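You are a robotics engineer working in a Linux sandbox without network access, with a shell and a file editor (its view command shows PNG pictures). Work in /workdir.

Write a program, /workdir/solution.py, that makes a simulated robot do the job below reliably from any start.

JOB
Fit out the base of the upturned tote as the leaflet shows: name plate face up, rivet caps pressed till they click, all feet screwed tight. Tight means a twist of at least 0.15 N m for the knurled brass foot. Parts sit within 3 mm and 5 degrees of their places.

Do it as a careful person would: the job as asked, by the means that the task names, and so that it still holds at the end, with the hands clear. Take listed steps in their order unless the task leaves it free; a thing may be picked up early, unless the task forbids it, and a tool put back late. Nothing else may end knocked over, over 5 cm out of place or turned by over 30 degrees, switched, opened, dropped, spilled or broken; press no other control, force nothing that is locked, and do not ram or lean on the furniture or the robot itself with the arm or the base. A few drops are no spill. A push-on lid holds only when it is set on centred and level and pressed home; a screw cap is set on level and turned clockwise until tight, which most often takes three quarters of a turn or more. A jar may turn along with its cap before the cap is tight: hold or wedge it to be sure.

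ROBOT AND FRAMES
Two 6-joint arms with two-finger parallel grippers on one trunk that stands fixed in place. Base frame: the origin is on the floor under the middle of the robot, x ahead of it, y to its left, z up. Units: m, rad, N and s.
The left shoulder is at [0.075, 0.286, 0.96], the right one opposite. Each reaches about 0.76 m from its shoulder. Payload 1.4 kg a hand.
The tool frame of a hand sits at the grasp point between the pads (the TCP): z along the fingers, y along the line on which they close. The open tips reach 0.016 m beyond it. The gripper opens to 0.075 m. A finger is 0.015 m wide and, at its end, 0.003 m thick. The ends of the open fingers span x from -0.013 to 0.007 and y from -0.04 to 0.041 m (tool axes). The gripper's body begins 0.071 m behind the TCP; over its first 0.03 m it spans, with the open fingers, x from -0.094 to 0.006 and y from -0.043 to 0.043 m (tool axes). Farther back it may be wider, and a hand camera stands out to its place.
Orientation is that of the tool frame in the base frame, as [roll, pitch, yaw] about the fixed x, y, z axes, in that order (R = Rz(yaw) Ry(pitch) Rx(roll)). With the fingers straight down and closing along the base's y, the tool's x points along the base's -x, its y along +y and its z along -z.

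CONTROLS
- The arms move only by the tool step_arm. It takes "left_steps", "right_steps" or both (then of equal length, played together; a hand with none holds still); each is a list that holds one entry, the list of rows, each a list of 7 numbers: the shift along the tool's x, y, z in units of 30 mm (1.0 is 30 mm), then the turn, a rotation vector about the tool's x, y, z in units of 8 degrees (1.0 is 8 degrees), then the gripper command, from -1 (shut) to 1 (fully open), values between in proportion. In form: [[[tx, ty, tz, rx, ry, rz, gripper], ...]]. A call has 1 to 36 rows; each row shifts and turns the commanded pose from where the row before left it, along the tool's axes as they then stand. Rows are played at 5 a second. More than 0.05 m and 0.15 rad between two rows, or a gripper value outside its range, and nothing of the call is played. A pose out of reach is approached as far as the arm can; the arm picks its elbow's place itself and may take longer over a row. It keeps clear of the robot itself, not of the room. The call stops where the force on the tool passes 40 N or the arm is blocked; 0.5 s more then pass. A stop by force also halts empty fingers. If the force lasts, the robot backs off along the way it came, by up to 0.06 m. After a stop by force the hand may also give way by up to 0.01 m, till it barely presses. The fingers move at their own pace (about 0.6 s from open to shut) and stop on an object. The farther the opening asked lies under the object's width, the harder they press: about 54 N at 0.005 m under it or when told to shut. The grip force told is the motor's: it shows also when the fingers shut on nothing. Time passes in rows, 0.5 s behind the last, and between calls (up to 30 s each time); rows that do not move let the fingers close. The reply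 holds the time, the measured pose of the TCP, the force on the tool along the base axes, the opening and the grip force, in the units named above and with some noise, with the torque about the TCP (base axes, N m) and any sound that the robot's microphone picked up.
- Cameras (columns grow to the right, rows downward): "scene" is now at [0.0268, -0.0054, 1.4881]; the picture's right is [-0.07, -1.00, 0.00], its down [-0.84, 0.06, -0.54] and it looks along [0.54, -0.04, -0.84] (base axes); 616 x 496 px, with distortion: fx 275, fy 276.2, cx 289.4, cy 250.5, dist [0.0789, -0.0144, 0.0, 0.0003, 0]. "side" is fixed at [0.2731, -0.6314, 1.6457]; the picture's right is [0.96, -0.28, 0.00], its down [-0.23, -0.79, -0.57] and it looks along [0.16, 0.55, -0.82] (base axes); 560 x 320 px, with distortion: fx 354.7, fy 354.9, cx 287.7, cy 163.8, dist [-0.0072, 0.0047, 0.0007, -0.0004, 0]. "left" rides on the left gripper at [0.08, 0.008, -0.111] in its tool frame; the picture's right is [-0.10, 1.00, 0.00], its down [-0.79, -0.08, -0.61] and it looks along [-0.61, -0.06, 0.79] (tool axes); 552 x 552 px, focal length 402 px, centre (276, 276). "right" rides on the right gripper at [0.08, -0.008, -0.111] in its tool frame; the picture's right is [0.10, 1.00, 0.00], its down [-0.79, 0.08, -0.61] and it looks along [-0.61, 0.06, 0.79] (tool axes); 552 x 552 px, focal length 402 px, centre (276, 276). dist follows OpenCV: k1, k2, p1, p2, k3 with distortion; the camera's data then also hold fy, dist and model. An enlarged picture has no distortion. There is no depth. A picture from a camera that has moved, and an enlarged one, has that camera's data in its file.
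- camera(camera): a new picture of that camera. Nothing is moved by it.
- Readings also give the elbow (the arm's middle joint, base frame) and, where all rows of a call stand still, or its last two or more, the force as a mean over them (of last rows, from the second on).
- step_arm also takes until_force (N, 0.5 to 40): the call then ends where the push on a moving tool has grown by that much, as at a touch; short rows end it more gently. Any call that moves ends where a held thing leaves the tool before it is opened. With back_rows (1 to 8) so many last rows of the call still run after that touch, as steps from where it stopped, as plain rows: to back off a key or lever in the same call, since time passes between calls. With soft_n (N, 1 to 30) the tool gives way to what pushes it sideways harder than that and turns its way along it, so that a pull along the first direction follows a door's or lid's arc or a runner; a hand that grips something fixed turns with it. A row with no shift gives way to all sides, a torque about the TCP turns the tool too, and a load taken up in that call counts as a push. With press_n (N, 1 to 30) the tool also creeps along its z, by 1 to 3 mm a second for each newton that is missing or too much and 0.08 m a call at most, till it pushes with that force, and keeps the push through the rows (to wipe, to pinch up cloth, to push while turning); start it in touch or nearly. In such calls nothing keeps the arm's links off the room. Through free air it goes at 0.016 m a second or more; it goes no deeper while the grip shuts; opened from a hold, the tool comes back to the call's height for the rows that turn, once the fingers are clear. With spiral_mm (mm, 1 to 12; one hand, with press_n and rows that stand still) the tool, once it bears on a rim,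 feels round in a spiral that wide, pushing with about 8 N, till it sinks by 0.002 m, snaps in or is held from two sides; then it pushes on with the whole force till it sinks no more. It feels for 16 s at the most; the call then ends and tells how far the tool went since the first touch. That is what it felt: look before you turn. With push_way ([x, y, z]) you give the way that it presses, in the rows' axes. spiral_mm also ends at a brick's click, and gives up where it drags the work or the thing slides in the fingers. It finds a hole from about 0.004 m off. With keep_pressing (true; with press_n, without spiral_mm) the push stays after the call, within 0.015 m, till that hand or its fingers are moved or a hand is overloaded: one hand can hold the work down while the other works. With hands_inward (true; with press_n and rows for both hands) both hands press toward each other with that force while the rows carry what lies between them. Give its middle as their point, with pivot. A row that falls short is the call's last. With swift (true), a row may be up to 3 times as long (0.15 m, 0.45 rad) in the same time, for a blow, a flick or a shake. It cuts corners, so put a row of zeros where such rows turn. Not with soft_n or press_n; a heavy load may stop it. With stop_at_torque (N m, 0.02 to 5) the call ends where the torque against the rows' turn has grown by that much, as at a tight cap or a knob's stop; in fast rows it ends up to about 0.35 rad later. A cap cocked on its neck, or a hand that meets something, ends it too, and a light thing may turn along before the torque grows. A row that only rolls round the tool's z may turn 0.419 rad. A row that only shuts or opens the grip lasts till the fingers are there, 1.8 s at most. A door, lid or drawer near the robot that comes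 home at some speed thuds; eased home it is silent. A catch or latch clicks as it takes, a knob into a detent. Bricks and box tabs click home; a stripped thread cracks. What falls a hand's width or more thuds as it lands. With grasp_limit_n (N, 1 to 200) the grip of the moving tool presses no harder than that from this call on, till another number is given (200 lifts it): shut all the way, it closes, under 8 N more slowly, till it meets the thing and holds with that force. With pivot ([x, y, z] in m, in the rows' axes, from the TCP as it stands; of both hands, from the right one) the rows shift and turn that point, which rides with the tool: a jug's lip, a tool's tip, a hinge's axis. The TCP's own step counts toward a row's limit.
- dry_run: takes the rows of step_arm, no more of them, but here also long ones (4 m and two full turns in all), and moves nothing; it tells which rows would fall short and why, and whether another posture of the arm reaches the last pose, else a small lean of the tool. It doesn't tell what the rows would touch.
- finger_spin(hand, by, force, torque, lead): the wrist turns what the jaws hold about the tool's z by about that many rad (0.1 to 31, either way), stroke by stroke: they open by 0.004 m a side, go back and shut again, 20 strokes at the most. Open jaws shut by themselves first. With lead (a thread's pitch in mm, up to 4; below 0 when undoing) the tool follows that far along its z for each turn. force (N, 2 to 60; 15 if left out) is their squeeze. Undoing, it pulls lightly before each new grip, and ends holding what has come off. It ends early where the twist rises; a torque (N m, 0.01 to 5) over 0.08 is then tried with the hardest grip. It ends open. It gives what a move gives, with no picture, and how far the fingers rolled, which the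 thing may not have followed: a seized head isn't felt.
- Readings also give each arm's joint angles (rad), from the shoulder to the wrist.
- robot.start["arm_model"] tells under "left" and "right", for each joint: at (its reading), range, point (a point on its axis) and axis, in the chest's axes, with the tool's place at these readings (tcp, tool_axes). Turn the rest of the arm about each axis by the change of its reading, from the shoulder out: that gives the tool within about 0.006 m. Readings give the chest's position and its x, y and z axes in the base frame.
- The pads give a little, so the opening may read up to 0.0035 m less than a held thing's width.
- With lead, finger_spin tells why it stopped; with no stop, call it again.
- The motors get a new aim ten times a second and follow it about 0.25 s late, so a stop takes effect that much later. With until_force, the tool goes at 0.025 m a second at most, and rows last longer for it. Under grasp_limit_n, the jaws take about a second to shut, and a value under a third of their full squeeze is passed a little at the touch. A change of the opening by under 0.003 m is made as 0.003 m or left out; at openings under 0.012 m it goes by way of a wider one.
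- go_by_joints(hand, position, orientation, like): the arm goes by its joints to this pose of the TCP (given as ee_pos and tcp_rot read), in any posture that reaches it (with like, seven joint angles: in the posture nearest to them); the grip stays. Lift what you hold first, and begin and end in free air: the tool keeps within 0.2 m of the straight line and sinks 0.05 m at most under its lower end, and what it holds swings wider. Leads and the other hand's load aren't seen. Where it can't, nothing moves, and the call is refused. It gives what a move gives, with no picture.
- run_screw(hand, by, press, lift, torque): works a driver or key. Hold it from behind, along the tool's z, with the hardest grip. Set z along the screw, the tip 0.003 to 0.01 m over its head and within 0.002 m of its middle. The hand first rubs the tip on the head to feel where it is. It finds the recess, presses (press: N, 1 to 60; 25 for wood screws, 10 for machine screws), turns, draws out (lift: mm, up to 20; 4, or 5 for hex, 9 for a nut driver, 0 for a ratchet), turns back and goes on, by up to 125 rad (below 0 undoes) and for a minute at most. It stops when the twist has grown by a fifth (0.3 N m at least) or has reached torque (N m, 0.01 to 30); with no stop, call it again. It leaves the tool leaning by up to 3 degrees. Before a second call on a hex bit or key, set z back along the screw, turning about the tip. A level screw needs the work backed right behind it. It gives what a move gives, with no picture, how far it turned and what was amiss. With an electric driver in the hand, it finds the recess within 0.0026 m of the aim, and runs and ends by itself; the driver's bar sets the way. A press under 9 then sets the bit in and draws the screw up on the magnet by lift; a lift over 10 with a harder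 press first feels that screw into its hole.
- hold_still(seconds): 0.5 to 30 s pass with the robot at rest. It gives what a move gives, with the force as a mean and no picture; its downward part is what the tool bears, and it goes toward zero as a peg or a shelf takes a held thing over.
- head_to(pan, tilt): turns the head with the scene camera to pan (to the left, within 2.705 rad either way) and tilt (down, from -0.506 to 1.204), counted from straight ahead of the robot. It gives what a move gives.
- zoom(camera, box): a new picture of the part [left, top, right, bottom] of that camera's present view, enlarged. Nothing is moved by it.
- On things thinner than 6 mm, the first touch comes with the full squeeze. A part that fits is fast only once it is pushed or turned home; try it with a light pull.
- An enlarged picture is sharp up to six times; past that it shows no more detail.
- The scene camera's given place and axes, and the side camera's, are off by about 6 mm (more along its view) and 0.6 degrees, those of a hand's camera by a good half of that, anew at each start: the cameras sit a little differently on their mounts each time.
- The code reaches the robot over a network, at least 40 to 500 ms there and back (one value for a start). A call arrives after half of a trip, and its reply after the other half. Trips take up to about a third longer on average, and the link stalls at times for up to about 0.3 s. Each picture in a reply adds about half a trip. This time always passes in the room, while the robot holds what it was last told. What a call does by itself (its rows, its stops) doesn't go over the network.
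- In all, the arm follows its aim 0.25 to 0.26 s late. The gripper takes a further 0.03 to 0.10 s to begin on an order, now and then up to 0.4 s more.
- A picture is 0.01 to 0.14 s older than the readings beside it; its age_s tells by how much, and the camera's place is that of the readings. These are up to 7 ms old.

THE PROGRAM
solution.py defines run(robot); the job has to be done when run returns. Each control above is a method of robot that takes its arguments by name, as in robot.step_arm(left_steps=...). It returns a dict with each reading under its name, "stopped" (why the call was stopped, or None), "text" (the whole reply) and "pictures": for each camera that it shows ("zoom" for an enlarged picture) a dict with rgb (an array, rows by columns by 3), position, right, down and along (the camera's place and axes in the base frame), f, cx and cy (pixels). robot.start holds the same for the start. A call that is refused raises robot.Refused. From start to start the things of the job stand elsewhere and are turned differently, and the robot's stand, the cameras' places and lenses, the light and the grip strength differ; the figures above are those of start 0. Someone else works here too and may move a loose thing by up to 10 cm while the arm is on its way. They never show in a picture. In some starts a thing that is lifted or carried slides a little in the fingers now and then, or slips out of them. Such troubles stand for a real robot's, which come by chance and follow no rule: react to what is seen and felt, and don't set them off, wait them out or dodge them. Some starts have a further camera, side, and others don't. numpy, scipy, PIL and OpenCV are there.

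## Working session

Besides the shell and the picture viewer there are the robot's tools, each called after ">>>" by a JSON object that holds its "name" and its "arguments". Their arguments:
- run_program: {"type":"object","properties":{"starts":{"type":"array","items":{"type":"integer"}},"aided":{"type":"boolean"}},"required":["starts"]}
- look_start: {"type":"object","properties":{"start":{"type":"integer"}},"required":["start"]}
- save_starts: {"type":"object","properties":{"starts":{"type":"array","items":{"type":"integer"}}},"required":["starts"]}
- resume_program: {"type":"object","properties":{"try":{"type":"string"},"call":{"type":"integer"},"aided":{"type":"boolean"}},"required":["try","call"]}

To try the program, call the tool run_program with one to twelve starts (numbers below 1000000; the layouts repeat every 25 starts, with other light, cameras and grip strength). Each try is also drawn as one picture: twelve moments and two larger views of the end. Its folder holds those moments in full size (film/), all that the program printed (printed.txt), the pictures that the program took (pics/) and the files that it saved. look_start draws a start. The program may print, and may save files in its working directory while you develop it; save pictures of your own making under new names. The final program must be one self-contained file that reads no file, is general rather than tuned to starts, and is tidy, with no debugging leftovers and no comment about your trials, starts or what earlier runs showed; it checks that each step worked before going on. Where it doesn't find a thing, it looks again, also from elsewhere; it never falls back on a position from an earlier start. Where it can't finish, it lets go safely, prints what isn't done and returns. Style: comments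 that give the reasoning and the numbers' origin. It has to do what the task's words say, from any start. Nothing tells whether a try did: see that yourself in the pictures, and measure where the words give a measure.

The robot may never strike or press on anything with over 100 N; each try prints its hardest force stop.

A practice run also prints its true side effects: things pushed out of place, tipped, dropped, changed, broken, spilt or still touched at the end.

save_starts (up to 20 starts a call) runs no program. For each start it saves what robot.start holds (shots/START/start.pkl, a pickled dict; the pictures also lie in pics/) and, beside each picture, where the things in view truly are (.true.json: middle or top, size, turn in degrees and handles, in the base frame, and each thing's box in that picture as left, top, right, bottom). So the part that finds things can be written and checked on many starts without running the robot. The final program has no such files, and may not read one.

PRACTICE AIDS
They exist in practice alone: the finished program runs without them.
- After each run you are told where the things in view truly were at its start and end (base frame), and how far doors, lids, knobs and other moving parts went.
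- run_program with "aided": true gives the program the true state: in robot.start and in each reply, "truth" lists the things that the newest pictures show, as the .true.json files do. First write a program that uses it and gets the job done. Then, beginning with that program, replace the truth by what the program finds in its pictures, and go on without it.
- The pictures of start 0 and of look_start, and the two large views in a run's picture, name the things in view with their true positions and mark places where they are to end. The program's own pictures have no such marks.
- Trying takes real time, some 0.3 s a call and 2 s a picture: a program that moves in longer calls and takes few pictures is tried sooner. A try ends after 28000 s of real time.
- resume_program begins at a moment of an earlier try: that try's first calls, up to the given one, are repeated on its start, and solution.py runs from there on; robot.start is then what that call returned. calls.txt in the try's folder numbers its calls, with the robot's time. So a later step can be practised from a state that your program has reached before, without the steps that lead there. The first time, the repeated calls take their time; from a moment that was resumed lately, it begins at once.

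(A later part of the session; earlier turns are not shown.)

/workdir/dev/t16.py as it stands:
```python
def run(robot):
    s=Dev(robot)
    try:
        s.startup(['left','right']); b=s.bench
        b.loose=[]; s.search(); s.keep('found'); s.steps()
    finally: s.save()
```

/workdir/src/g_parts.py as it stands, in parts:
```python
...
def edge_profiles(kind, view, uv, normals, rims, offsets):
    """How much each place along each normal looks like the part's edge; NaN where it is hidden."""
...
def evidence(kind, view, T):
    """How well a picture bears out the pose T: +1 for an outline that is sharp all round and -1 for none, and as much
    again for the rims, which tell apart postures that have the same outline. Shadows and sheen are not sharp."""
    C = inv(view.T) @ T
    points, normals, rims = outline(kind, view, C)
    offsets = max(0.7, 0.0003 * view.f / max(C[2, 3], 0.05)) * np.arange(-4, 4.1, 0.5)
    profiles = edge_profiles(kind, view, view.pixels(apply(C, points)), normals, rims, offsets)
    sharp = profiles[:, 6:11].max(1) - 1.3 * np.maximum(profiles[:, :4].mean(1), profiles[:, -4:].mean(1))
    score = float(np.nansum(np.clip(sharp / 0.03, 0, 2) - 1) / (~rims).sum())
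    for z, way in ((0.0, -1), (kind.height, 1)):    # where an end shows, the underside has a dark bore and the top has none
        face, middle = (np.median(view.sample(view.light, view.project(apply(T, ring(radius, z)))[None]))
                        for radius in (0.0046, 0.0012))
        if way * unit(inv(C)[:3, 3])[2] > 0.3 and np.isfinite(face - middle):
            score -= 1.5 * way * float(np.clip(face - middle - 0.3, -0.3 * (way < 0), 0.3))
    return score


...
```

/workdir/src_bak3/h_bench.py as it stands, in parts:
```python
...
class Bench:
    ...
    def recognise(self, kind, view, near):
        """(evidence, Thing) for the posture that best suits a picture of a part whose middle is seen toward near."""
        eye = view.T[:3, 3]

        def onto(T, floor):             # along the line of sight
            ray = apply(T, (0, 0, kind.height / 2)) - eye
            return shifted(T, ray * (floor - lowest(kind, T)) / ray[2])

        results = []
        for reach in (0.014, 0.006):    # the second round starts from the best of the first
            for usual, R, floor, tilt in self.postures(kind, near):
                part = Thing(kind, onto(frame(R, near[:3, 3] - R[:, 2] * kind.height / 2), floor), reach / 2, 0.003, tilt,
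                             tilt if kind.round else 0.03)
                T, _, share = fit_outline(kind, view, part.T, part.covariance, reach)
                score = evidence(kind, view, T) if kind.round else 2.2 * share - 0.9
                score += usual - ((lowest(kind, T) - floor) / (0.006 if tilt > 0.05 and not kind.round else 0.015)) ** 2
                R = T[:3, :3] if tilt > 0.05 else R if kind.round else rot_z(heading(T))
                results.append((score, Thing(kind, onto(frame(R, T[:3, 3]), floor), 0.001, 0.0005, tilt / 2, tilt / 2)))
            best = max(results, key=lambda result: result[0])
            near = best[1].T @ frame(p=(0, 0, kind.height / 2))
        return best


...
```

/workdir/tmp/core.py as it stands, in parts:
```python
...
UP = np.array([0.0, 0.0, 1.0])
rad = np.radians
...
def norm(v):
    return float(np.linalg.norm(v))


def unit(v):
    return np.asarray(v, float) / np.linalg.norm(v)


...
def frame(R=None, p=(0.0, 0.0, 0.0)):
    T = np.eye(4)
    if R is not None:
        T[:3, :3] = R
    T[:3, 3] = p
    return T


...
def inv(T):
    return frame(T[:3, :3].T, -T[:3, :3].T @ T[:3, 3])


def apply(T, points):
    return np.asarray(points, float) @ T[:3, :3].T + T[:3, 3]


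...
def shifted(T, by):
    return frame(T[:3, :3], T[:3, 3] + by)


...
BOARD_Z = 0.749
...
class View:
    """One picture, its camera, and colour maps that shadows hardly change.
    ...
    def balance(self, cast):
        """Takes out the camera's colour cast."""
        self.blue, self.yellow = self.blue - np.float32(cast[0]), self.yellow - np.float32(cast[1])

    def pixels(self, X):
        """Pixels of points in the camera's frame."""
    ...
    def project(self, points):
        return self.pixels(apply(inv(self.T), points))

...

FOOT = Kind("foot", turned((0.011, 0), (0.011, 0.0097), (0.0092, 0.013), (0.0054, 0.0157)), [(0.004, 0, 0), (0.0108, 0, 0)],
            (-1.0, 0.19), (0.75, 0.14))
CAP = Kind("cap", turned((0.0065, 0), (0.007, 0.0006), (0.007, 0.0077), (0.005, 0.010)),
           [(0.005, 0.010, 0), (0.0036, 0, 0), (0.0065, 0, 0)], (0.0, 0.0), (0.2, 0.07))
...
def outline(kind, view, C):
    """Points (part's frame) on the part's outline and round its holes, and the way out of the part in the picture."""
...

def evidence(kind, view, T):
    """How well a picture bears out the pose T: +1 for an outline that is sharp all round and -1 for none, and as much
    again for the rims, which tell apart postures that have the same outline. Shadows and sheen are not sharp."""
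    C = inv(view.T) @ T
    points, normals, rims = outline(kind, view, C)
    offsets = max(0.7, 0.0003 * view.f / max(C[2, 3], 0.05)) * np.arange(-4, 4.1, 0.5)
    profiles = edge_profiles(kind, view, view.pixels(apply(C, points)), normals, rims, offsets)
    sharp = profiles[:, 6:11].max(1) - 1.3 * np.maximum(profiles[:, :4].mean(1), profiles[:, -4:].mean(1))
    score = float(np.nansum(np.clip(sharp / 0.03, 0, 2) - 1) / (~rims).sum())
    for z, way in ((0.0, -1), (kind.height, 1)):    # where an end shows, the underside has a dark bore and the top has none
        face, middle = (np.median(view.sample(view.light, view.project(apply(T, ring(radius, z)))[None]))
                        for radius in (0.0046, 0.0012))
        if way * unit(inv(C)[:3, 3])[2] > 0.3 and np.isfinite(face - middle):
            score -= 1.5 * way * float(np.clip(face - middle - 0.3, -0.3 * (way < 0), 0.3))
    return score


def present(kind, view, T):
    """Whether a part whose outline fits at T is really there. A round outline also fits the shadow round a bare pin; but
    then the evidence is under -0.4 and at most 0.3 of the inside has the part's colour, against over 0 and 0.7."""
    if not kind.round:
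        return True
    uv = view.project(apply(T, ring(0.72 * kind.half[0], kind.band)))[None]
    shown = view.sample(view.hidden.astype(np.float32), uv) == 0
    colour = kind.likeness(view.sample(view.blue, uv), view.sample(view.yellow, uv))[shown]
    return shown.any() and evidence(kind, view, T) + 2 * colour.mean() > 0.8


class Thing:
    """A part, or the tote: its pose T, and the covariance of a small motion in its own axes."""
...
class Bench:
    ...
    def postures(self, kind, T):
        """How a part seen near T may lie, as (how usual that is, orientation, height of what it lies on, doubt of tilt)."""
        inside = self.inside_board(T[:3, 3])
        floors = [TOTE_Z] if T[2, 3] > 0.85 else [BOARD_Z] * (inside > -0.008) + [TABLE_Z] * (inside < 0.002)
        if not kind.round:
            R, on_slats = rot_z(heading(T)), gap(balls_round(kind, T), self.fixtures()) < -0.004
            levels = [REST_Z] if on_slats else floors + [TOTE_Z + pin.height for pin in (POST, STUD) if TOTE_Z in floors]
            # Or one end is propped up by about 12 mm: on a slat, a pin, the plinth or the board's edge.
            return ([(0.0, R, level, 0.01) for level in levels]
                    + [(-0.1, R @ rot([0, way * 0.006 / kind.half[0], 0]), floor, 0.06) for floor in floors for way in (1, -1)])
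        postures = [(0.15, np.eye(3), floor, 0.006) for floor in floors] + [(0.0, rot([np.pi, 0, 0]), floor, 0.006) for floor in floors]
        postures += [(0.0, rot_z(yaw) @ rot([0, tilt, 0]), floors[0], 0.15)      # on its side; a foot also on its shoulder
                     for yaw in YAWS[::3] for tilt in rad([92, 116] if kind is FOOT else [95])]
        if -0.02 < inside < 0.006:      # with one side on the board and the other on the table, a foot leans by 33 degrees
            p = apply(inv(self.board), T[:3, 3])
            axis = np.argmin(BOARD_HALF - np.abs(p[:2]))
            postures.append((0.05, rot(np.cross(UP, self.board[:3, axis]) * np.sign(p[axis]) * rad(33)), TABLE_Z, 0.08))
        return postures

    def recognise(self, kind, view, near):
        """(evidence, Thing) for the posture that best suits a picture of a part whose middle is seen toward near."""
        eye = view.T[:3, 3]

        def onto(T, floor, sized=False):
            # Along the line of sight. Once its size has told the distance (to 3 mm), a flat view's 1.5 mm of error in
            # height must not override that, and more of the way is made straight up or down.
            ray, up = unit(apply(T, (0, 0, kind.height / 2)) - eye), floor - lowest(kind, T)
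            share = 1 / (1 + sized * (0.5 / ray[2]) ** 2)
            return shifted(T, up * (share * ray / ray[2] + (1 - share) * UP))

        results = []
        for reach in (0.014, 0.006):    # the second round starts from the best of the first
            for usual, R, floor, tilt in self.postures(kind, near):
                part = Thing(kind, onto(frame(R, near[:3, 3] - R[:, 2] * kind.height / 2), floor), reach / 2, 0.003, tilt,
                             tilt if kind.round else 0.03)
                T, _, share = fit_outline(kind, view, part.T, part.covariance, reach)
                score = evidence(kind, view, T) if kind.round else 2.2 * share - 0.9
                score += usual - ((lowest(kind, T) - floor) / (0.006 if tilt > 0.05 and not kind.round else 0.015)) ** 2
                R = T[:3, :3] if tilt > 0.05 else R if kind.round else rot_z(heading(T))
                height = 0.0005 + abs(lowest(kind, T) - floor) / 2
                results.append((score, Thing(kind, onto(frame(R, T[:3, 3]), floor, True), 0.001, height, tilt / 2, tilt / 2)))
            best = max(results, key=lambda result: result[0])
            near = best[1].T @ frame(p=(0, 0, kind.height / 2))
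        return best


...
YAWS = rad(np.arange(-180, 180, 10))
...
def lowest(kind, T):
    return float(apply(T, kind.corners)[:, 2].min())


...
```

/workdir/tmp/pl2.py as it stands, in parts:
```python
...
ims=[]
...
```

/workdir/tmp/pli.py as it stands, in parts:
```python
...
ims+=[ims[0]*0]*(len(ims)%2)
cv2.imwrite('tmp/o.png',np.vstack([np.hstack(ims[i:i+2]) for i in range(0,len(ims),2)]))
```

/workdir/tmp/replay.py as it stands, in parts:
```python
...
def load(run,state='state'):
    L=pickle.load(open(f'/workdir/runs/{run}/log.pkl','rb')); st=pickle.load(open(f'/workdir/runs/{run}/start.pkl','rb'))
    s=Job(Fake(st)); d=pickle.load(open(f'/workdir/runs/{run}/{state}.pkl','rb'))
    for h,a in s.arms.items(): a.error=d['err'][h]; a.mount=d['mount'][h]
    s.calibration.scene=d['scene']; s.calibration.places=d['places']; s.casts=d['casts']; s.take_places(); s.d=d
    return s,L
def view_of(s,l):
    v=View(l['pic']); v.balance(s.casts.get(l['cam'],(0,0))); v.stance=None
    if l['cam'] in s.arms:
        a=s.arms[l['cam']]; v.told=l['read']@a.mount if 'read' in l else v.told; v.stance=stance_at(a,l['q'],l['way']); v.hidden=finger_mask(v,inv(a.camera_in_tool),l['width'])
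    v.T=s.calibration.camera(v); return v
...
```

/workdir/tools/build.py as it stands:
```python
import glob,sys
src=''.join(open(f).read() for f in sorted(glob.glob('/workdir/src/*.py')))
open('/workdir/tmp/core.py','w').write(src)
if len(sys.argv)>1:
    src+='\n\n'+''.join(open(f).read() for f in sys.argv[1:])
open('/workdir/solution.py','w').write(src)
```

```bash
cd /workdir && ls -d runs/0[34]*/log.pkl | tr '\n' ' ' && cat > tmp/mkset.py <<'E'
import sys,glob,os; sys.path.insert(0,'tmp')
from replay import *
S=[]
for run in ['036_start6','036_start7','039_start4','039_start10','042_start0','042_start9']+sys.argv[1:]:
    try: s,L=load(run)
    except Exception as e: print(run,e); continue
    off=s.d['off']; seen={}
    for l in L:
        if l['cam']=='scene' or l['box'] is None or l['H'] is not None or 'read' not in l: continue
        v=view_of(s,l)
        for t in l['truth']:
            k=FOOT if 'foot' in t['name'] else CAP if 'cap' in t['name'] else None
            if k is None or t['centre'][2]>0.765: continue
            p=apply(off,t['centre']); uv=v.project(p); d=norm(p-v.T[:3,3])
            if (np.abs(uv-v.centre)<0.55*v.centre).all() and d<0.3:
                key=(tuple(t['centre']),t['tilt'],round(float(v.T[2,2]),1)); seen[key]=seen.get(key,0)+1
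                if seen[key]==1: S.append(dict(run=run,n=l['n'],kind=k.name,p=p,tilt=t['tilt'],yaw=t['yaw'],pic=l['pic'],T=v.T,hidden=v.hidden,cast=s.casts[l['cam']],board=s.d['board'],tote=l['tote']))
    print(run,len(S))
pickle.dump(S,open('tmp/rset.pkl','wb'))
import collections; print(collections.Counter((x['kind'],x['tilt']) for x in S))
E
python3 tmp/mkset.py
cat > tmp/rs1.py <<'E'
import sys; sys.path.insert(0,'tmp')
from replay import *
from multiprocessing import Pool
S=pickle.load(open('tmp/rset.pkl','rb'))
def one(i):
    cv2.setNumThreads(1)
    x=S[i]; k=FOOT if x['kind']=='foot' else CAP; v=View(x['pic']); v.balance(x['cast']); v.T=x['T']; v.hidden=x['hidden']
    b=Bench(); b.board=x['board']; b.tote=Thing(None,x['tote']); r=np.random.default_rng(i)
    sc,th=b.recognise(k,v,frame(p=x['p']+r.normal(size=3)*(0.003,0.003,0.002)))
    mid=apply(th.T,(0,0,k.height/2)); el=np.degrees(np.arcsin(unit(v.T[:3,3]-x['p'])[2]))
    return i,sc,np.degrees(th.tilt),mid-x['p'],el,th.T
if __name__=='__main__':
    os_=__import__('os'); idx=[i for i,x in enumerate(S) if len(sys.argv)<2 or x['kind']==sys.argv[1]]
    t0=time.time(); R=Pool(2).map(one,idx); pickle.dump(R,open('tmp/rres.pkl','wb')); bad=low=0
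    for i,sc,tilt,d,el,T in R:
        x=S[i]; w=abs(tilt-x['tilt'])>12; bad+=w; low+=(not w and sc<0.7)
        if w or sc<0.7: print('WRONG' if w else 'low  ',i,x['run'],x['n'],x['kind'],'true',x['tilt'],'got',round(tilt),'score',round(sc,2),'elev',round(el),(d*1000).round(1))
    print(len(R),'wrong',bad,'low',low,'time',round(time.time()-t0))
E
OMP_NUM_THREADS=1 python3 tmp/rs1.py
```

```text
runs/030_start0/log.pkl runs/030_start1/log.pkl runs/030_start7/log.pkl runs/032_start6/log.pkl runs/032_start7/log.pkl runs/033_start6/log.pkl runs/033_start7/log.pkl runs/036_start6/log.pkl runs/036_start7/log.pkl runs/039_start10/log.pkl runs/039_start4/log.pkl runs/040_start10/log.pkl runs/041_start10/log.pkl runs/042_start0/log.pkl runs/042_start9/log.pkl runs/043_start0/log.pkl 036_start6 17
036_start7 19
039_start4 38
039_start10 49
042_start0 52
042_start9 79
Counter({('foot', 0): 35, ('cap', 180): 13, ('cap', 0): 12, ('foot', 90): 5, ('foot', 180): 4, ('foot', 116): 4, ('cap', 90): 4, ('cap', 127): 1, ('foot', 31): 1})
low   1 036_start6 80 cap true 0 got 0 score 0.15 elev 37 [1.8 2.  0. ]
low   2 036_start6 80 foot true 0 got 0 score 0.15 elev 44 [-0.1 -1.3 -0.1]
low   4 036_start6 91 foot true 0 got 0 score 0.15 elev 28 [-1.4  6.3 -0.1]
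low   20 039_start4 299 foot true 0 got 0 score 0.15 elev 18 [ 0.3 12.8 -0.1]
WRONG 29 039_start4 1113 foot true 90 got 111 score 1.58 elev 42 [2.  0.4 0.9]
WRONG 36 039_start4 1198 foot true 0 got 74 score 0.96 elev 61 [-3.2  3.7  4.8]
low   49 042_start0 88 foot true 0 got 0 score 0.15 elev 42 [ 1.7  4.9 -0.1]
low   55 042_start9 317 cap true 90 got 92 score 0.12 elev 13 [4.2 2.8 0.1]
WRONG 56 042_start9 345 cap true 127 got 109 score 0.59 elev 85 [0.1 5.4 0.5]
low   57 042_start9 366 foot true 0 got 0 score 0.15 elev 49 [ 3.   3.5 -0.1]
low   58 042_start9 399 foot true 0 got 0 score 0.15 elev 57 [-4.2  1.  -0.1]
low   62 042_start9 624 cap true 180 got 180 score 0.67 elev 84 [8.2 0.7 0. ]
WRONG 64 042_start9 688 cap true 180 got 0 score 0.44 elev 23 [ 2.3 10.2  0. ]
WRONG 65 042_start9 710 cap true 180 got 0 score 0.46 elev 81 [6.7 2.4 0. ]
WRONG 66 042_start9 747 cap true 180 got 92 score 0.44 elev 23 [2.5 9.9 2.1]
WRONG 69 042_start9 819 cap true 180 got 88 score 0.61 elev 19 [ 3.  -3.4  2.1]
WRONG 76 042_start9 1307 foot true 0 got 180 score 0.98 elev 61 [-1.5  3.6 -0.1]
79 wrong 8 low 9 time 25
```

```bash
cd /workdir && cat > tmp/rs2.py <<'E'
import sys; sys.path.insert(0,'tmp')
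from replay import *
S=pickle.load(open('tmp/rset.pkl','rb')); R={r[0]:r for r in pickle.load(open('tmp/rres.pkl','rb'))}; ims=[]
for i in map(int,sys.argv[1:]):
    x=S[i]; k=FOOT if x['kind']=='foot' else CAP; v=View(x['pic']); v.T=x['T']; img=np.ascontiguousarray(v.rgb[...,::-1]); C=inv(v.T)@R[i][5]
    for u,w in v.pixels(apply(C,outline(k,v,C)[0])): cv2.circle(img,(int(u),int(w)),2,(0,255,0),-1)
    c=v.project(x['p']); cv2.circle(img,(int(c[0]),int(c[1])),4,(0,0,255),-1)
    img=cv2.resize(img,(400,400),interpolation=cv2.INTER_AREA); cv2.putText(img,f"{i} {x['tilt']} got {R[i][2]:.0f} {R[i][1]:.2f}",(5,22),0,.7,(0,255,255),2); ims.append(img)
while len(ims)%4: ims.append(ims[0]*0)
cv2.imwrite('tmp/o.png',np.vstack([np.hstack(ims[i:i+4]) for i in range(0,len(ims),4)]))
E
python3 tmp/rs2.py 29 36 55 56 62 64 65 66 69 76 1 20
```

```text
(no output)
```

View /workdir/tmp/o.png

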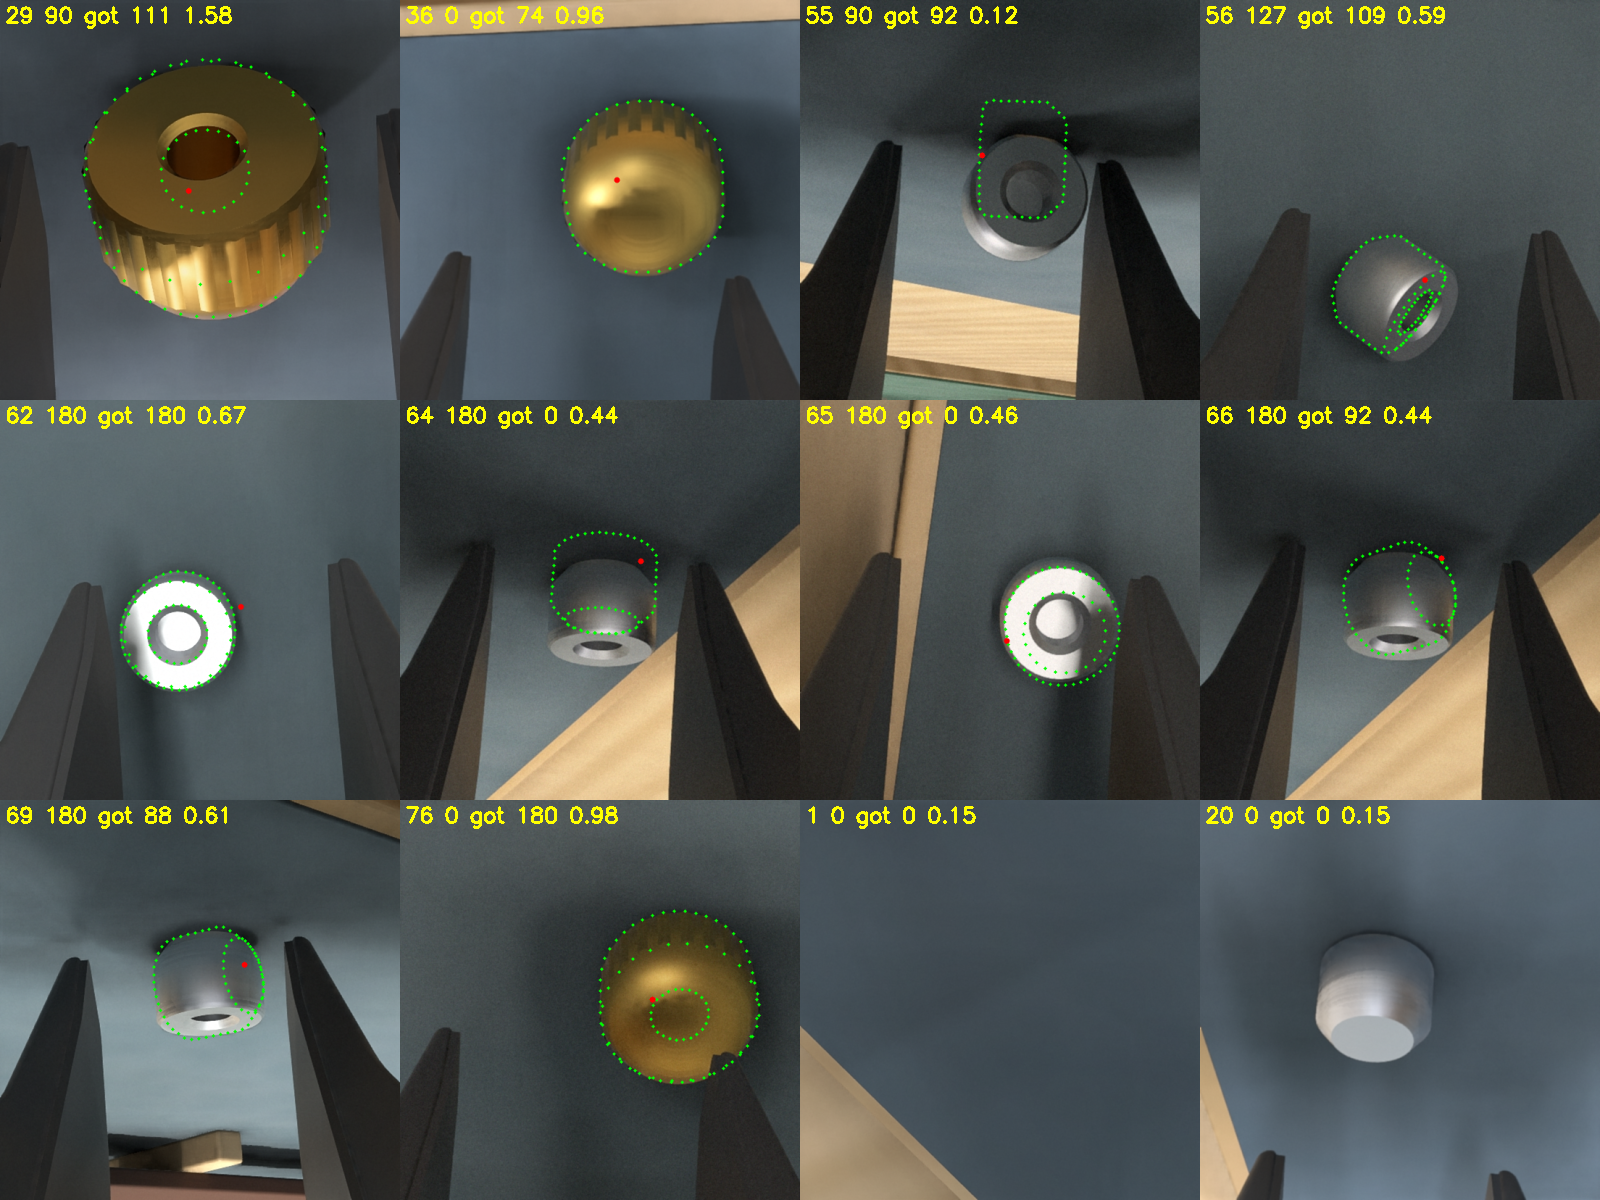

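```bash
cd /workdir && sed -i "s/(np.abs(uv-v.centre)<0.55\*v.centre).all()/(np.abs(uv-len(v.rgb)\/2)<0.3*len(v.rgb)).all()/; s/if seen\[key\]==1:/if seen[key] in ((1,) if t['tilt']==0 else (1,2,3)):/" tmp/mkset.py && python3 tmp/mkset.py 030_start0 030_start1 030_start7 032_start6 032_start7 033_start6 033_start7 $(ls -d runs/02*/log.pkl | cut -d/ -f2) 2>&1 | tail -32 | cut -c1-250; OMP_NUM_THREADS=1 python3 tmp/rs1.py
```

```text
036_start6 24
036_start7 32
039_start4 63
039_start10 85
042_start0 92
042_start9 153
030_start0 153
030_start1 153
030_start7 153
032_start6 [Errno 2] No such file or directory: '/workdir/runs/032_start6/state.pkl'
032_start7 [Errno 2] No such file or directory: '/workdir/runs/032_start7/state.pkl'
033_start6 153
033_start7 153
027_start0 [Errno 2] No such file or directory: '/workdir/runs/027_start0/start.pkl'
027_start6 [Errno 2] No such file or directory: '/workdir/runs/027_start6/start.pkl'
028_start0 153
028_start4 153
028_start5 153
028_start9 153
029_start0 153
029_start10 153
029_start4 153
029_start9 153
Counter({('foot', 0): 47, ('cap', 180): 42, ('cap', 0): 21, ('foot', 180): 13, ('foot', 90): 10, ('cap', 90): 7, ('foot', 116): 6, ('cap', 127): 3, ('foot', 31): 3, ('foot', 32): 1})
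WRONG 61 039_start4 1198 foot true 0 got 73 score 0.87 elev 61 [-3.2  3.7  4.8]
low   105 042_start9 324 cap true 90 got 92 score 0.28 elev 13 [23.1 -7.2  0.1]
WRONG 106 042_start9 345 cap true 127 got 107 score 0.65 elev 85 [0.1 5.3 0.5]
WRONG 107 042_start9 363 cap true 127 got 114 score 0.36 elev 39 [ 4.4 -4.   0.5]
WRONG 108 042_start9 366 cap true 127 got 94 score 0.41 elev 73 [5.  0.5 0.2]
low   114 042_start9 624 cap true 180 got 180 score 0.67 elev 84 [8.2 0.7 0. ]
WRONG 122 042_start9 688 cap true 180 got 93 score -0.27 elev 23 [  9.8 -19.2   2.1]
WRONG 123 042_start9 706 cap true 180 got 73 score 1.03 elev 64 [-2.6  3.9  3. ]
WRONG 124 042_start9 710 cap true 180 got 0 score 0.46 elev 81 [6.7 2.4 0. ]
WRONG 128 042_start9 747 cap true 180 got 0 score -0.08 elev 23 [  5.9 -14.9   0. ]
low   134 042_start9 792 cap true 180 got 180 score 0.6 elev 84 [ 6.8 -2.3  0. ]
WRONG 137 042_start9 819 cap true 180 got 86 score 0.62 elev 19 [ 2.4 -3.9  2.3]
WRONG 147 042_start9 1307 foot true 0 got 180 score 0.98 elev 61 [-1.5  3.6 -0.1]
153 wrong 10 low 3 time 44
```

```bash
cd /workdir && python3 - <<'E'
import re
s=open('src/h_bench.py').read()
old=s[s.index("        def onto(T, floor, sized=False):"):s.index("        results = []")]
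new='''        def onto(T, floor):
            # Mostly along the line of sight; but in a flat view a millimetre of height would make many of distance.
            ray, up = unit(apply(T, (0, 0, kind.height / 2)) - eye), floor - lowest(kind, T)
            share = 1 / (1 + (0.5 / ray[2]) ** 2)
            return shifted(T, up * (share * ray / ray[2] + (1 - share) * UP))

'''
s=s.replace(old,new).replace("onto(frame(R, T[:3, 3]), floor, True)","onto(frame(R, T[:3, 3]), floor)")
s=s.replace("""# on its side; a foot also on its shoulder
                     for yaw in YAWS[::3] for tilt in rad([92, 116] if kind is FOOT else [95])]""","""# on its side, or on its shoulder
                     for yaw in YAWS[::3] for tilt in rad([90, 116 if kind is FOOT else 127])]""")
open('src/h_bench.py','w').write(s)
E
python3 tools/build.py dev/common.py dev/t16.py; OMP_NUM_THREADS=1 python3 tmp/rs1.py; python3 - <<'E'
s=open('/workdir/tmp/core.py').read()
a=s.index("    for z, way in ((0.0, -1), (kind.height, 1)):"); b=s.index("    return score",a)
open('/workdir/tmp/core.py','w').write(s[:a]+s[b:])
E
echo no darkness; OMP_NUM_THREADS=1 python3 tmp/rs1.py
```

```text
WRONG 48 039_start4 1113 foot true 90 got 107 score 1.67 elev 42 [2.1 0.3 1.1]
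WRONG 61 039_start4 1198 foot true 0 got 73 score 0.96 elev 61 [-3.2  3.7  4.8]
WRONG 104 042_start9 317 cap true 90 got 137 score 0.73 elev 13 [11.6 -6.6  0.1]
WRONG 105 042_start9 324 cap true 90 got 124 score 0.36 elev 13 [14.1 -4.6  0.3]
low   114 042_start9 624 cap true 180 got 180 score 0.67 elev 84 [8.2 0.7 0. ]
WRONG 117 042_start9 639 cap true 180 got 137 score 0.81 elev 19 [ 1.9 -5.   2.1]
WRONG 121 042_start9 668 cap true 180 got 75 score 0.92 elev 84 [-2.3  8.4  2.9]
WRONG 122 042_start9 688 cap true 180 got 135 score 0.81 elev 23 [3.2 6.7 2.1]
WRONG 124 042_start9 710 cap true 180 got 78 score 0.76 elev 81 [6.2 3.4 2.8]
WRONG 128 042_start9 747 cap true 180 got 130 score 0.73 elev 23 [3.6 7.8 2.1]
low   134 042_start9 792 cap true 180 got 180 score 0.66 elev 84 [ 6.7 -2.3  0. ]
WRONG 138 042_start9 826 cap true 180 got 0 score 1.0 elev 18 [ 2.7 -7.   0. ]
WRONG 147 042_start9 1307 foot true 0 got 180 score 0.97 elev 61 [-1.5  3.6 -0.1]
low   150 042_start9 1320 foot true 31 got 27 score 0.67 elev 21 [-7.6  0.8 -0.1]
153 wrong 11 low 3 time 60
no darkness
WRONG 48 039_start4 1113 foot true 90 got 107 score 1.22 elev 42 [2.1 0.3 1.1]
WRONG 61 039_start4 1198 foot true 0 got 73 score 0.96 elev 61 [-3.2  3.7  4.8]
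WRONG 105 042_start9 324 cap true 90 got 124 score 0.36 elev 13 [14.1 -4.6  0.3]
WRONG 117 042_start9 639 cap true 180 got 137 score 0.81 elev 19 [ 1.9 -5.   2.1]
WRONG 122 042_start9 688 cap true 180 got 135 score 0.81 elev 23 [3.2 6.7 2.1]
WRONG 138 042_start9 826 cap true 180 got 0 score 1.0 elev 18 [ 2.7 -7.   0. ]
WRONG 147 042_start9 1307 foot true 0 got 180 score 0.93 elev 61 [-1.5  3.6 -0.1]
low   150 042_start9 1320 foot true 31 got 27 score 0.67 elev 21 [-7.6  0.8 -0.1]
153 wrong 7 low 1 time 57
```

```bash
cd /workdir && python3 - <<'E'
s=open('/workdir/src/g_parts.py').read()
a=s.index("    score = float(np.nansum(np.clip(sharp"); b=s.index("    return score",a)+len("    return score")
s=s[:a]+"    return float(np.nansum(np.clip(sharp / 0.03, 0, 2) - 1) / (~rims).sum())"+s[b:]
open('/workdir/src/g_parts.py','w').write(s)
E
python3 tools/build.py dev/common.py dev/t16.py
cat > tmp/rs3.py <<'E'
import sys; sys.path.insert(0,'tmp')
from replay import *
S=pickle.load(open('tmp/rset.pkl','rb')); ims=[]
ev=core.evidence
for i in map(int,sys.argv[1:]):
    x=S[i]; k=FOOT if x['kind']=='foot' else CAP; v=View(x['pic']); v.balance(x['cast']); v.T=x['T']; v.hidden=x['hidden']
    b=Bench(); b.board=x['board']; b.tote=Thing(None,x['tote']); r=np.random.default_rng(i); seen=[]
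    def spy(kind,view,T): e=ev(kind,view,T); seen.append((e,T)); return e
    core.evidence=spy
    sc,th=b.recognise(k,v,frame(p=x['p']+r.normal(size=3)*(0.003,0.003,0.002)))
    tl=lambda T:np.degrees(np.arccos(np.clip(T[2,2],-1,1)))
    for ok in (False,True):
        c=[z for z in seen if (abs(tl(z[1])-x['tilt'])<12)==ok]; e,T=max(c,key=lambda z:z[0])
        img=np.ascontiguousarray(v.rgb[...,::-1]); C=inv(v.T)@T; pts,nrm,rims=outline(k,v,C)
        off=max(0.7,0.0003*v.f/C[2,3])*np.arange(-4,4.1,.5); pr=edge_profiles(k,v,v.pixels(apply(C,pts)),nrm,rims,off)
        sharp=pr[:,6:11].max(1)-1.3*np.maximum(pr[:,:4].mean(1),pr[:,-4:].mean(1))
        uv=v.pixels(apply(C,pts)); c=uv.mean(0).astype(int); h=int(np.ptp(uv,axis=0).max()*.7)
        img=cv2.getRectSubPix(img,(2*h,2*h),(float(c[0]),float(c[1]))); img=cv2.resize(img,(400,400)); img=cv2.convertScaleAbs(img,alpha=1.4)
        for (u,w),sh in zip((uv-c+h)*200/h,sharp): cv2.circle(img,(int(u),int(w)),3,(255,0,0) if np.isnan(sh) else (0,255,0) if sh>.03 else (0,0,255),-1)
        cv2.putText(img,f"{i} {x['tilt']} got {tl(T):.0f} {e:.2f} dz{1000*(lowest(k,T)-BOARD_Z):.0f}",(5,22),0,.7,(0,255,255),2); ims.append(img)
while len(ims)%4: ims.append(ims[0]*0)
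cv2.imwrite('tmp/o.png',np.vstack([np.hstack(ims[i:i+4]) for i in range(0,len(ims),4)]))
E
python3 tmp/rs3.py 48 61 105 117 138 147
```

```text
(no output)
```

View /workdir/tmp/o.png

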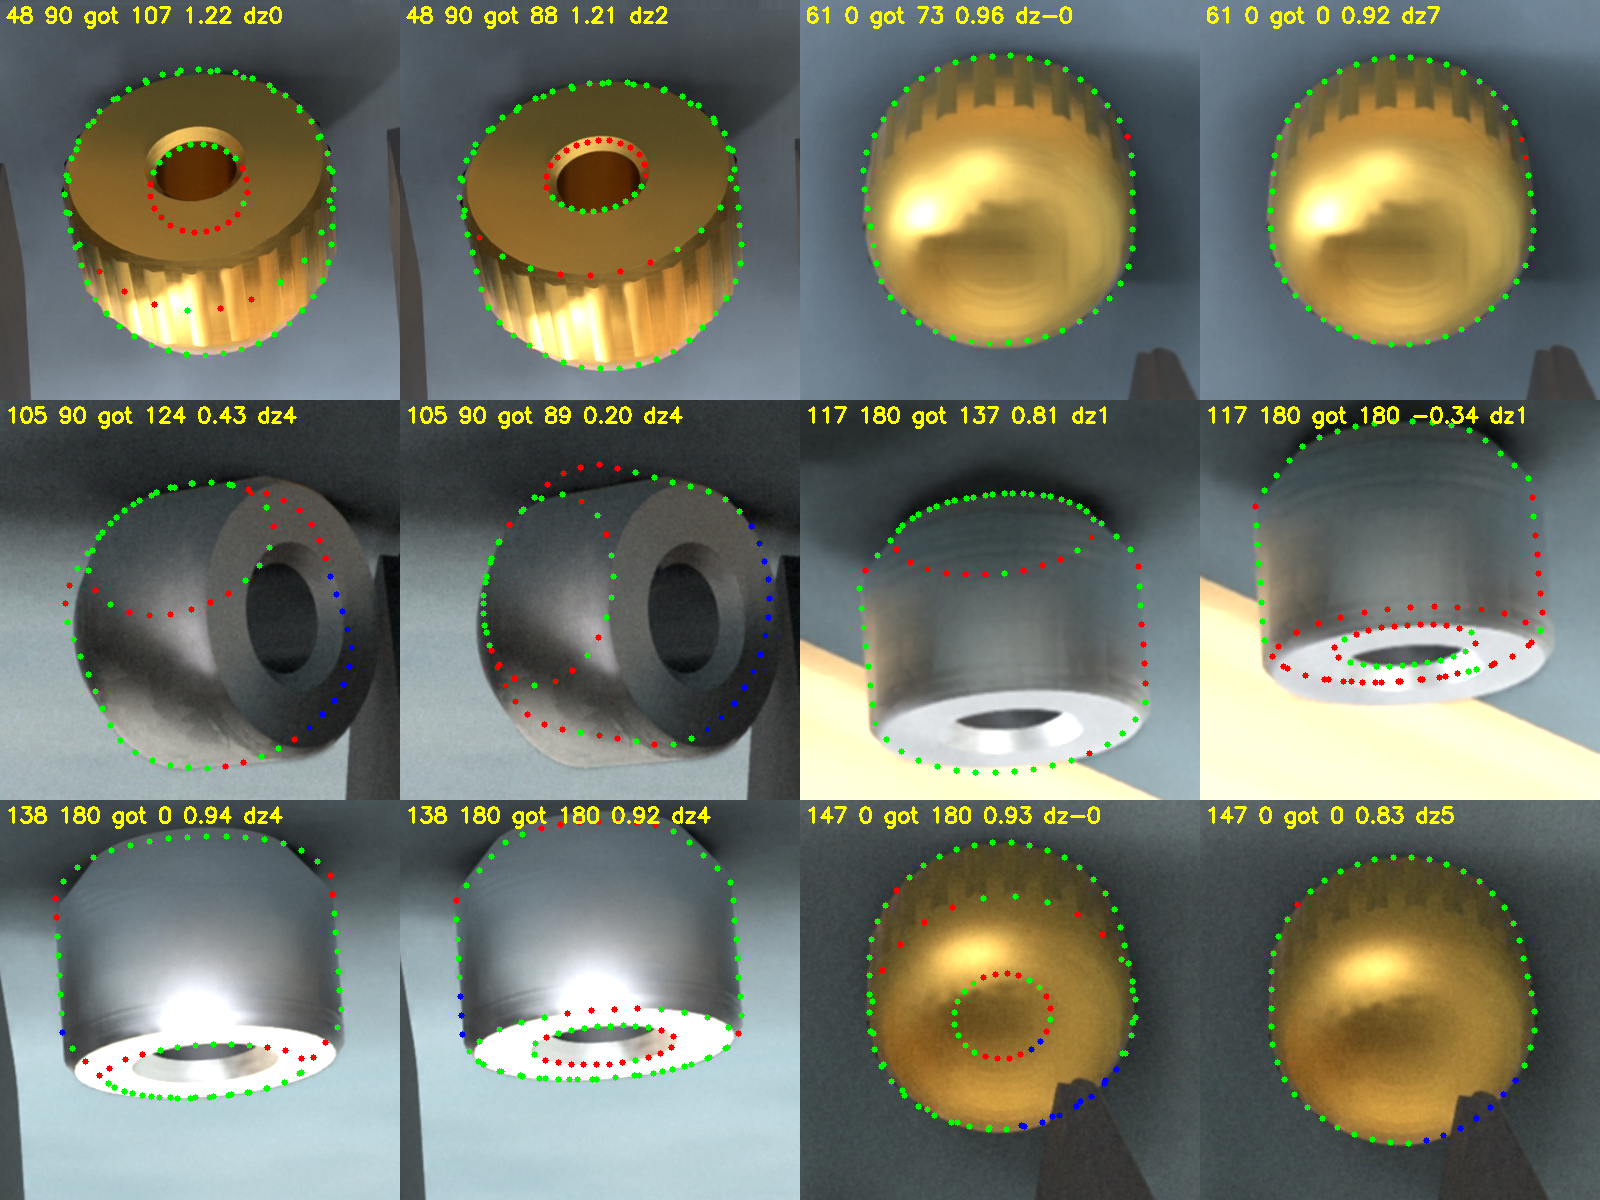

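```bash
cd /workdir && python3 - <<'E'
s=open('/workdir/src/g_parts.py').read()
a=s.index("def evidence("); b=s.index("def present(")
s=s[:a]+'''def evidence(kind, view, T):
    """How well a picture bears out the pose T: +1 for an outline that is sharp all round and -1 for none, and half as much
    for each rim inside it. The rims tell apart postures that have the same outline. Shadows and sheen are not sharp."""
    C = inv(view.T) @ T
    points, normals, rims = outline(kind, view, C)
    uv, step = view.pixels(apply(C, points)), max(0.7, 0.0003 * view.f / max(C[2, 3], 0.05))
    profiles = edge_profiles(kind, view, uv, normals, rims, step * np.arange(-4, 4.1, 0.5))
    sharp = profiles[:, 6:11].max(1) - 1.3 * np.maximum(profiles[:, :4].mean(1), profiles[:, -4:].mean(1))
    inside = ((uv[~rims] - uv[:, None]) * normals[~rims]).sum(2).min(1) > 3 * step
    votes = np.clip(sharp / np.where(rims, RIM, 0.03), 0, 2) - 1
    return float(np.nansum(votes[inside | ~rims]) / (~rims).sum())


'''+s[b:]
s=s.replace("[(0.004, 0, 0), (0.0108, 0, 0)]","[(0.0042, 0, 0), (0.0108, 0, 0)]")
open('/workdir/src/g_parts.py','w').write(s)
E
for r in 0.03 0.05 0.08; do python3 tools/build.py; echo "RIM=$r" >> tmp/core.py; echo RIM $r; OMP_NUM_THREADS=1 python3 tmp/rs1.py; done
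```

```text
RIM 0.03
WRONG 8 036_start6 560 foot true 180 got 0 score 0.91 elev 59 [-3.8  0.1 -0.1]
WRONG 48 039_start4 1113 foot true 90 got 0 score 0.95 elev 42 [ 3.2 -2.  -2.1]
WRONG 53 039_start4 1155 foot true 180 got 135 score 1.0 elev 25 [1.1 3.1 2.2]
WRONG 54 039_start4 1157 foot true 180 got 118 score 0.95 elev 33 [0.1 3.1 2.6]
WRONG 61 039_start4 1198 foot true 0 got 73 score 0.96 elev 61 [-3.2  3.7  4.8]
WRONG 98 042_start9 275 cap true 180 got 0 score 1.0 elev 31 [-3.3 -2.8 -0. ]
WRONG 105 042_start9 324 cap true 90 got 128 score 0.19 elev 13 [ 9.1 -2.1  0.2]
WRONG 117 042_start9 639 cap true 180 got 137 score 0.6 elev 19 [ 1.9 -5.   2.1]
WRONG 122 042_start9 688 cap true 180 got 135 score 0.54 elev 23 [3.2 6.7 2.1]
low   124 042_start9 710 cap true 180 got 180 score 0.6 elev 81 [5.8 3.6 0. ]
WRONG 128 042_start9 747 cap true 180 got 134 score 0.66 elev 23 [3.9 5.8 2.1]
WRONG 138 042_start9 826 cap true 180 got 0 score 0.8 elev 18 [ 2.7 -7.   0. ]
153 wrong 11 low 1 time 52
RIM 0.05
WRONG 8 036_start6 560 foot true 180 got 0 score 0.91 elev 59 [-3.8  0.1 -0.1]
WRONG 45 039_start4 1094 foot true 116 got 84 score 0.87 elev 44 [-0.8  1.5  1.7]
WRONG 48 039_start4 1113 foot true 90 got 0 score 0.95 elev 42 [ 3.2 -2.  -2.1]
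WRONG 53 039_start4 1155 foot true 180 got 135 score 1.0 elev 25 [1.1 3.1 2.2]
WRONG 54 039_start4 1157 foot true 180 got 118 score 0.95 elev 33 [0.1 3.1 2.6]
WRONG 61 039_start4 1198 foot true 0 got 73 score 0.96 elev 61 [-3.2  3.7  4.8]
WRONG 98 042_start9 275 cap true 180 got 0 score 0.99 elev 31 [-3.3 -2.8 -0. ]
low   104 042_start9 317 cap true 90 got 96 score 0.63 elev 13 [12.1 -6.6  0.2]
WRONG 105 042_start9 324 cap true 90 got 128 score 0.19 elev 13 [ 9.1 -2.1  0.2]
WRONG 117 042_start9 639 cap true 180 got 137 score 0.56 elev 19 [ 1.9 -5.   2.1]
WRONG 122 042_start9 688 cap true 180 got 135 score 0.5 elev 23 [3.2 6.7 2.1]
low   124 042_start9 710 cap true 180 got 180 score 0.59 elev 81 [5.8 3.6 0. ]
WRONG 128 042_start9 747 cap true 180 got 134 score 0.61 elev 23 [3.9 5.8 2.1]
WRONG 138 042_start9 826 cap true 180 got 0 score 0.8 elev 18 [ 2.7 -7.   0. ]
153 wrong 12 low 2 time 49
RIM 0.08
WRONG 8 036_start6 560 foot true 180 got 0 score 0.91 elev 59 [-3.8  0.1 -0.1]
WRONG 45 039_start4 1094 foot true 116 got 84 score 0.87 elev 44 [-0.8  1.5  1.7]
WRONG 48 039_start4 1113 foot true 90 got 0 score 0.95 elev 42 [ 3.2 -2.  -2.1]
WRONG 53 039_start4 1155 foot true 180 got 135 score 1.0 elev 25 [1.1 3.1 2.2]
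WRONG 54 039_start4 1157 foot true 180 got 118 score 0.95 elev 33 [0.1 3.1 2.6]
WRONG 61 039_start4 1198 foot true 0 got 73 score 0.96 elev 61 [-3.2  3.7  4.8]
WRONG 97 042_start9 272 cap true 180 got 0 score 0.98 elev 44 [-3.  -1.9 -0. ]
WRONG 98 042_start9 275 cap true 180 got 0 score 0.98 elev 31 [-3.3 -2.8 -0. ]
WRONG 104 042_start9 317 cap true 90 got 110 score 0.6 elev 13 [11.3 -5.9  0.5]
WRONG 105 042_start9 324 cap true 90 got 128 score 0.19 elev 13 [ 9.1 -2.1  0.2]
WRONG 117 042_start9 639 cap true 180 got 137 score 0.54 elev 19 [ 1.9 -5.   2.1]
WRONG 122 042_start9 688 cap true 180 got 135 score 0.47 elev 23 [3.2 6.7 2.1]
low   124 042_start9 710 cap true 180 got 180 score 0.56 elev 81 [5.8 3.6 0. ]
WRONG 128 042_start9 747 cap true 180 got 134 score 0.57 elev 23 [3.9 5.8 2.1]
low   137 042_start9 819 cap true 180 got 180 score 0.67 elev 19 [ 1.7 -5.1  0. ]
WRONG 138 042_start9 826 cap true 180 got 0 score 0.8 elev 18 [ 2.7 -7.   0. ]
153 wrong 14 low 2 time 47
```

```bash
cd /workdir && python3 tools/build.py; echo "RIM=0.05" >> tmp/core.py; python3 tmp/rs3.py 8 53 54 98 97 45
```

```text
(no output)
```

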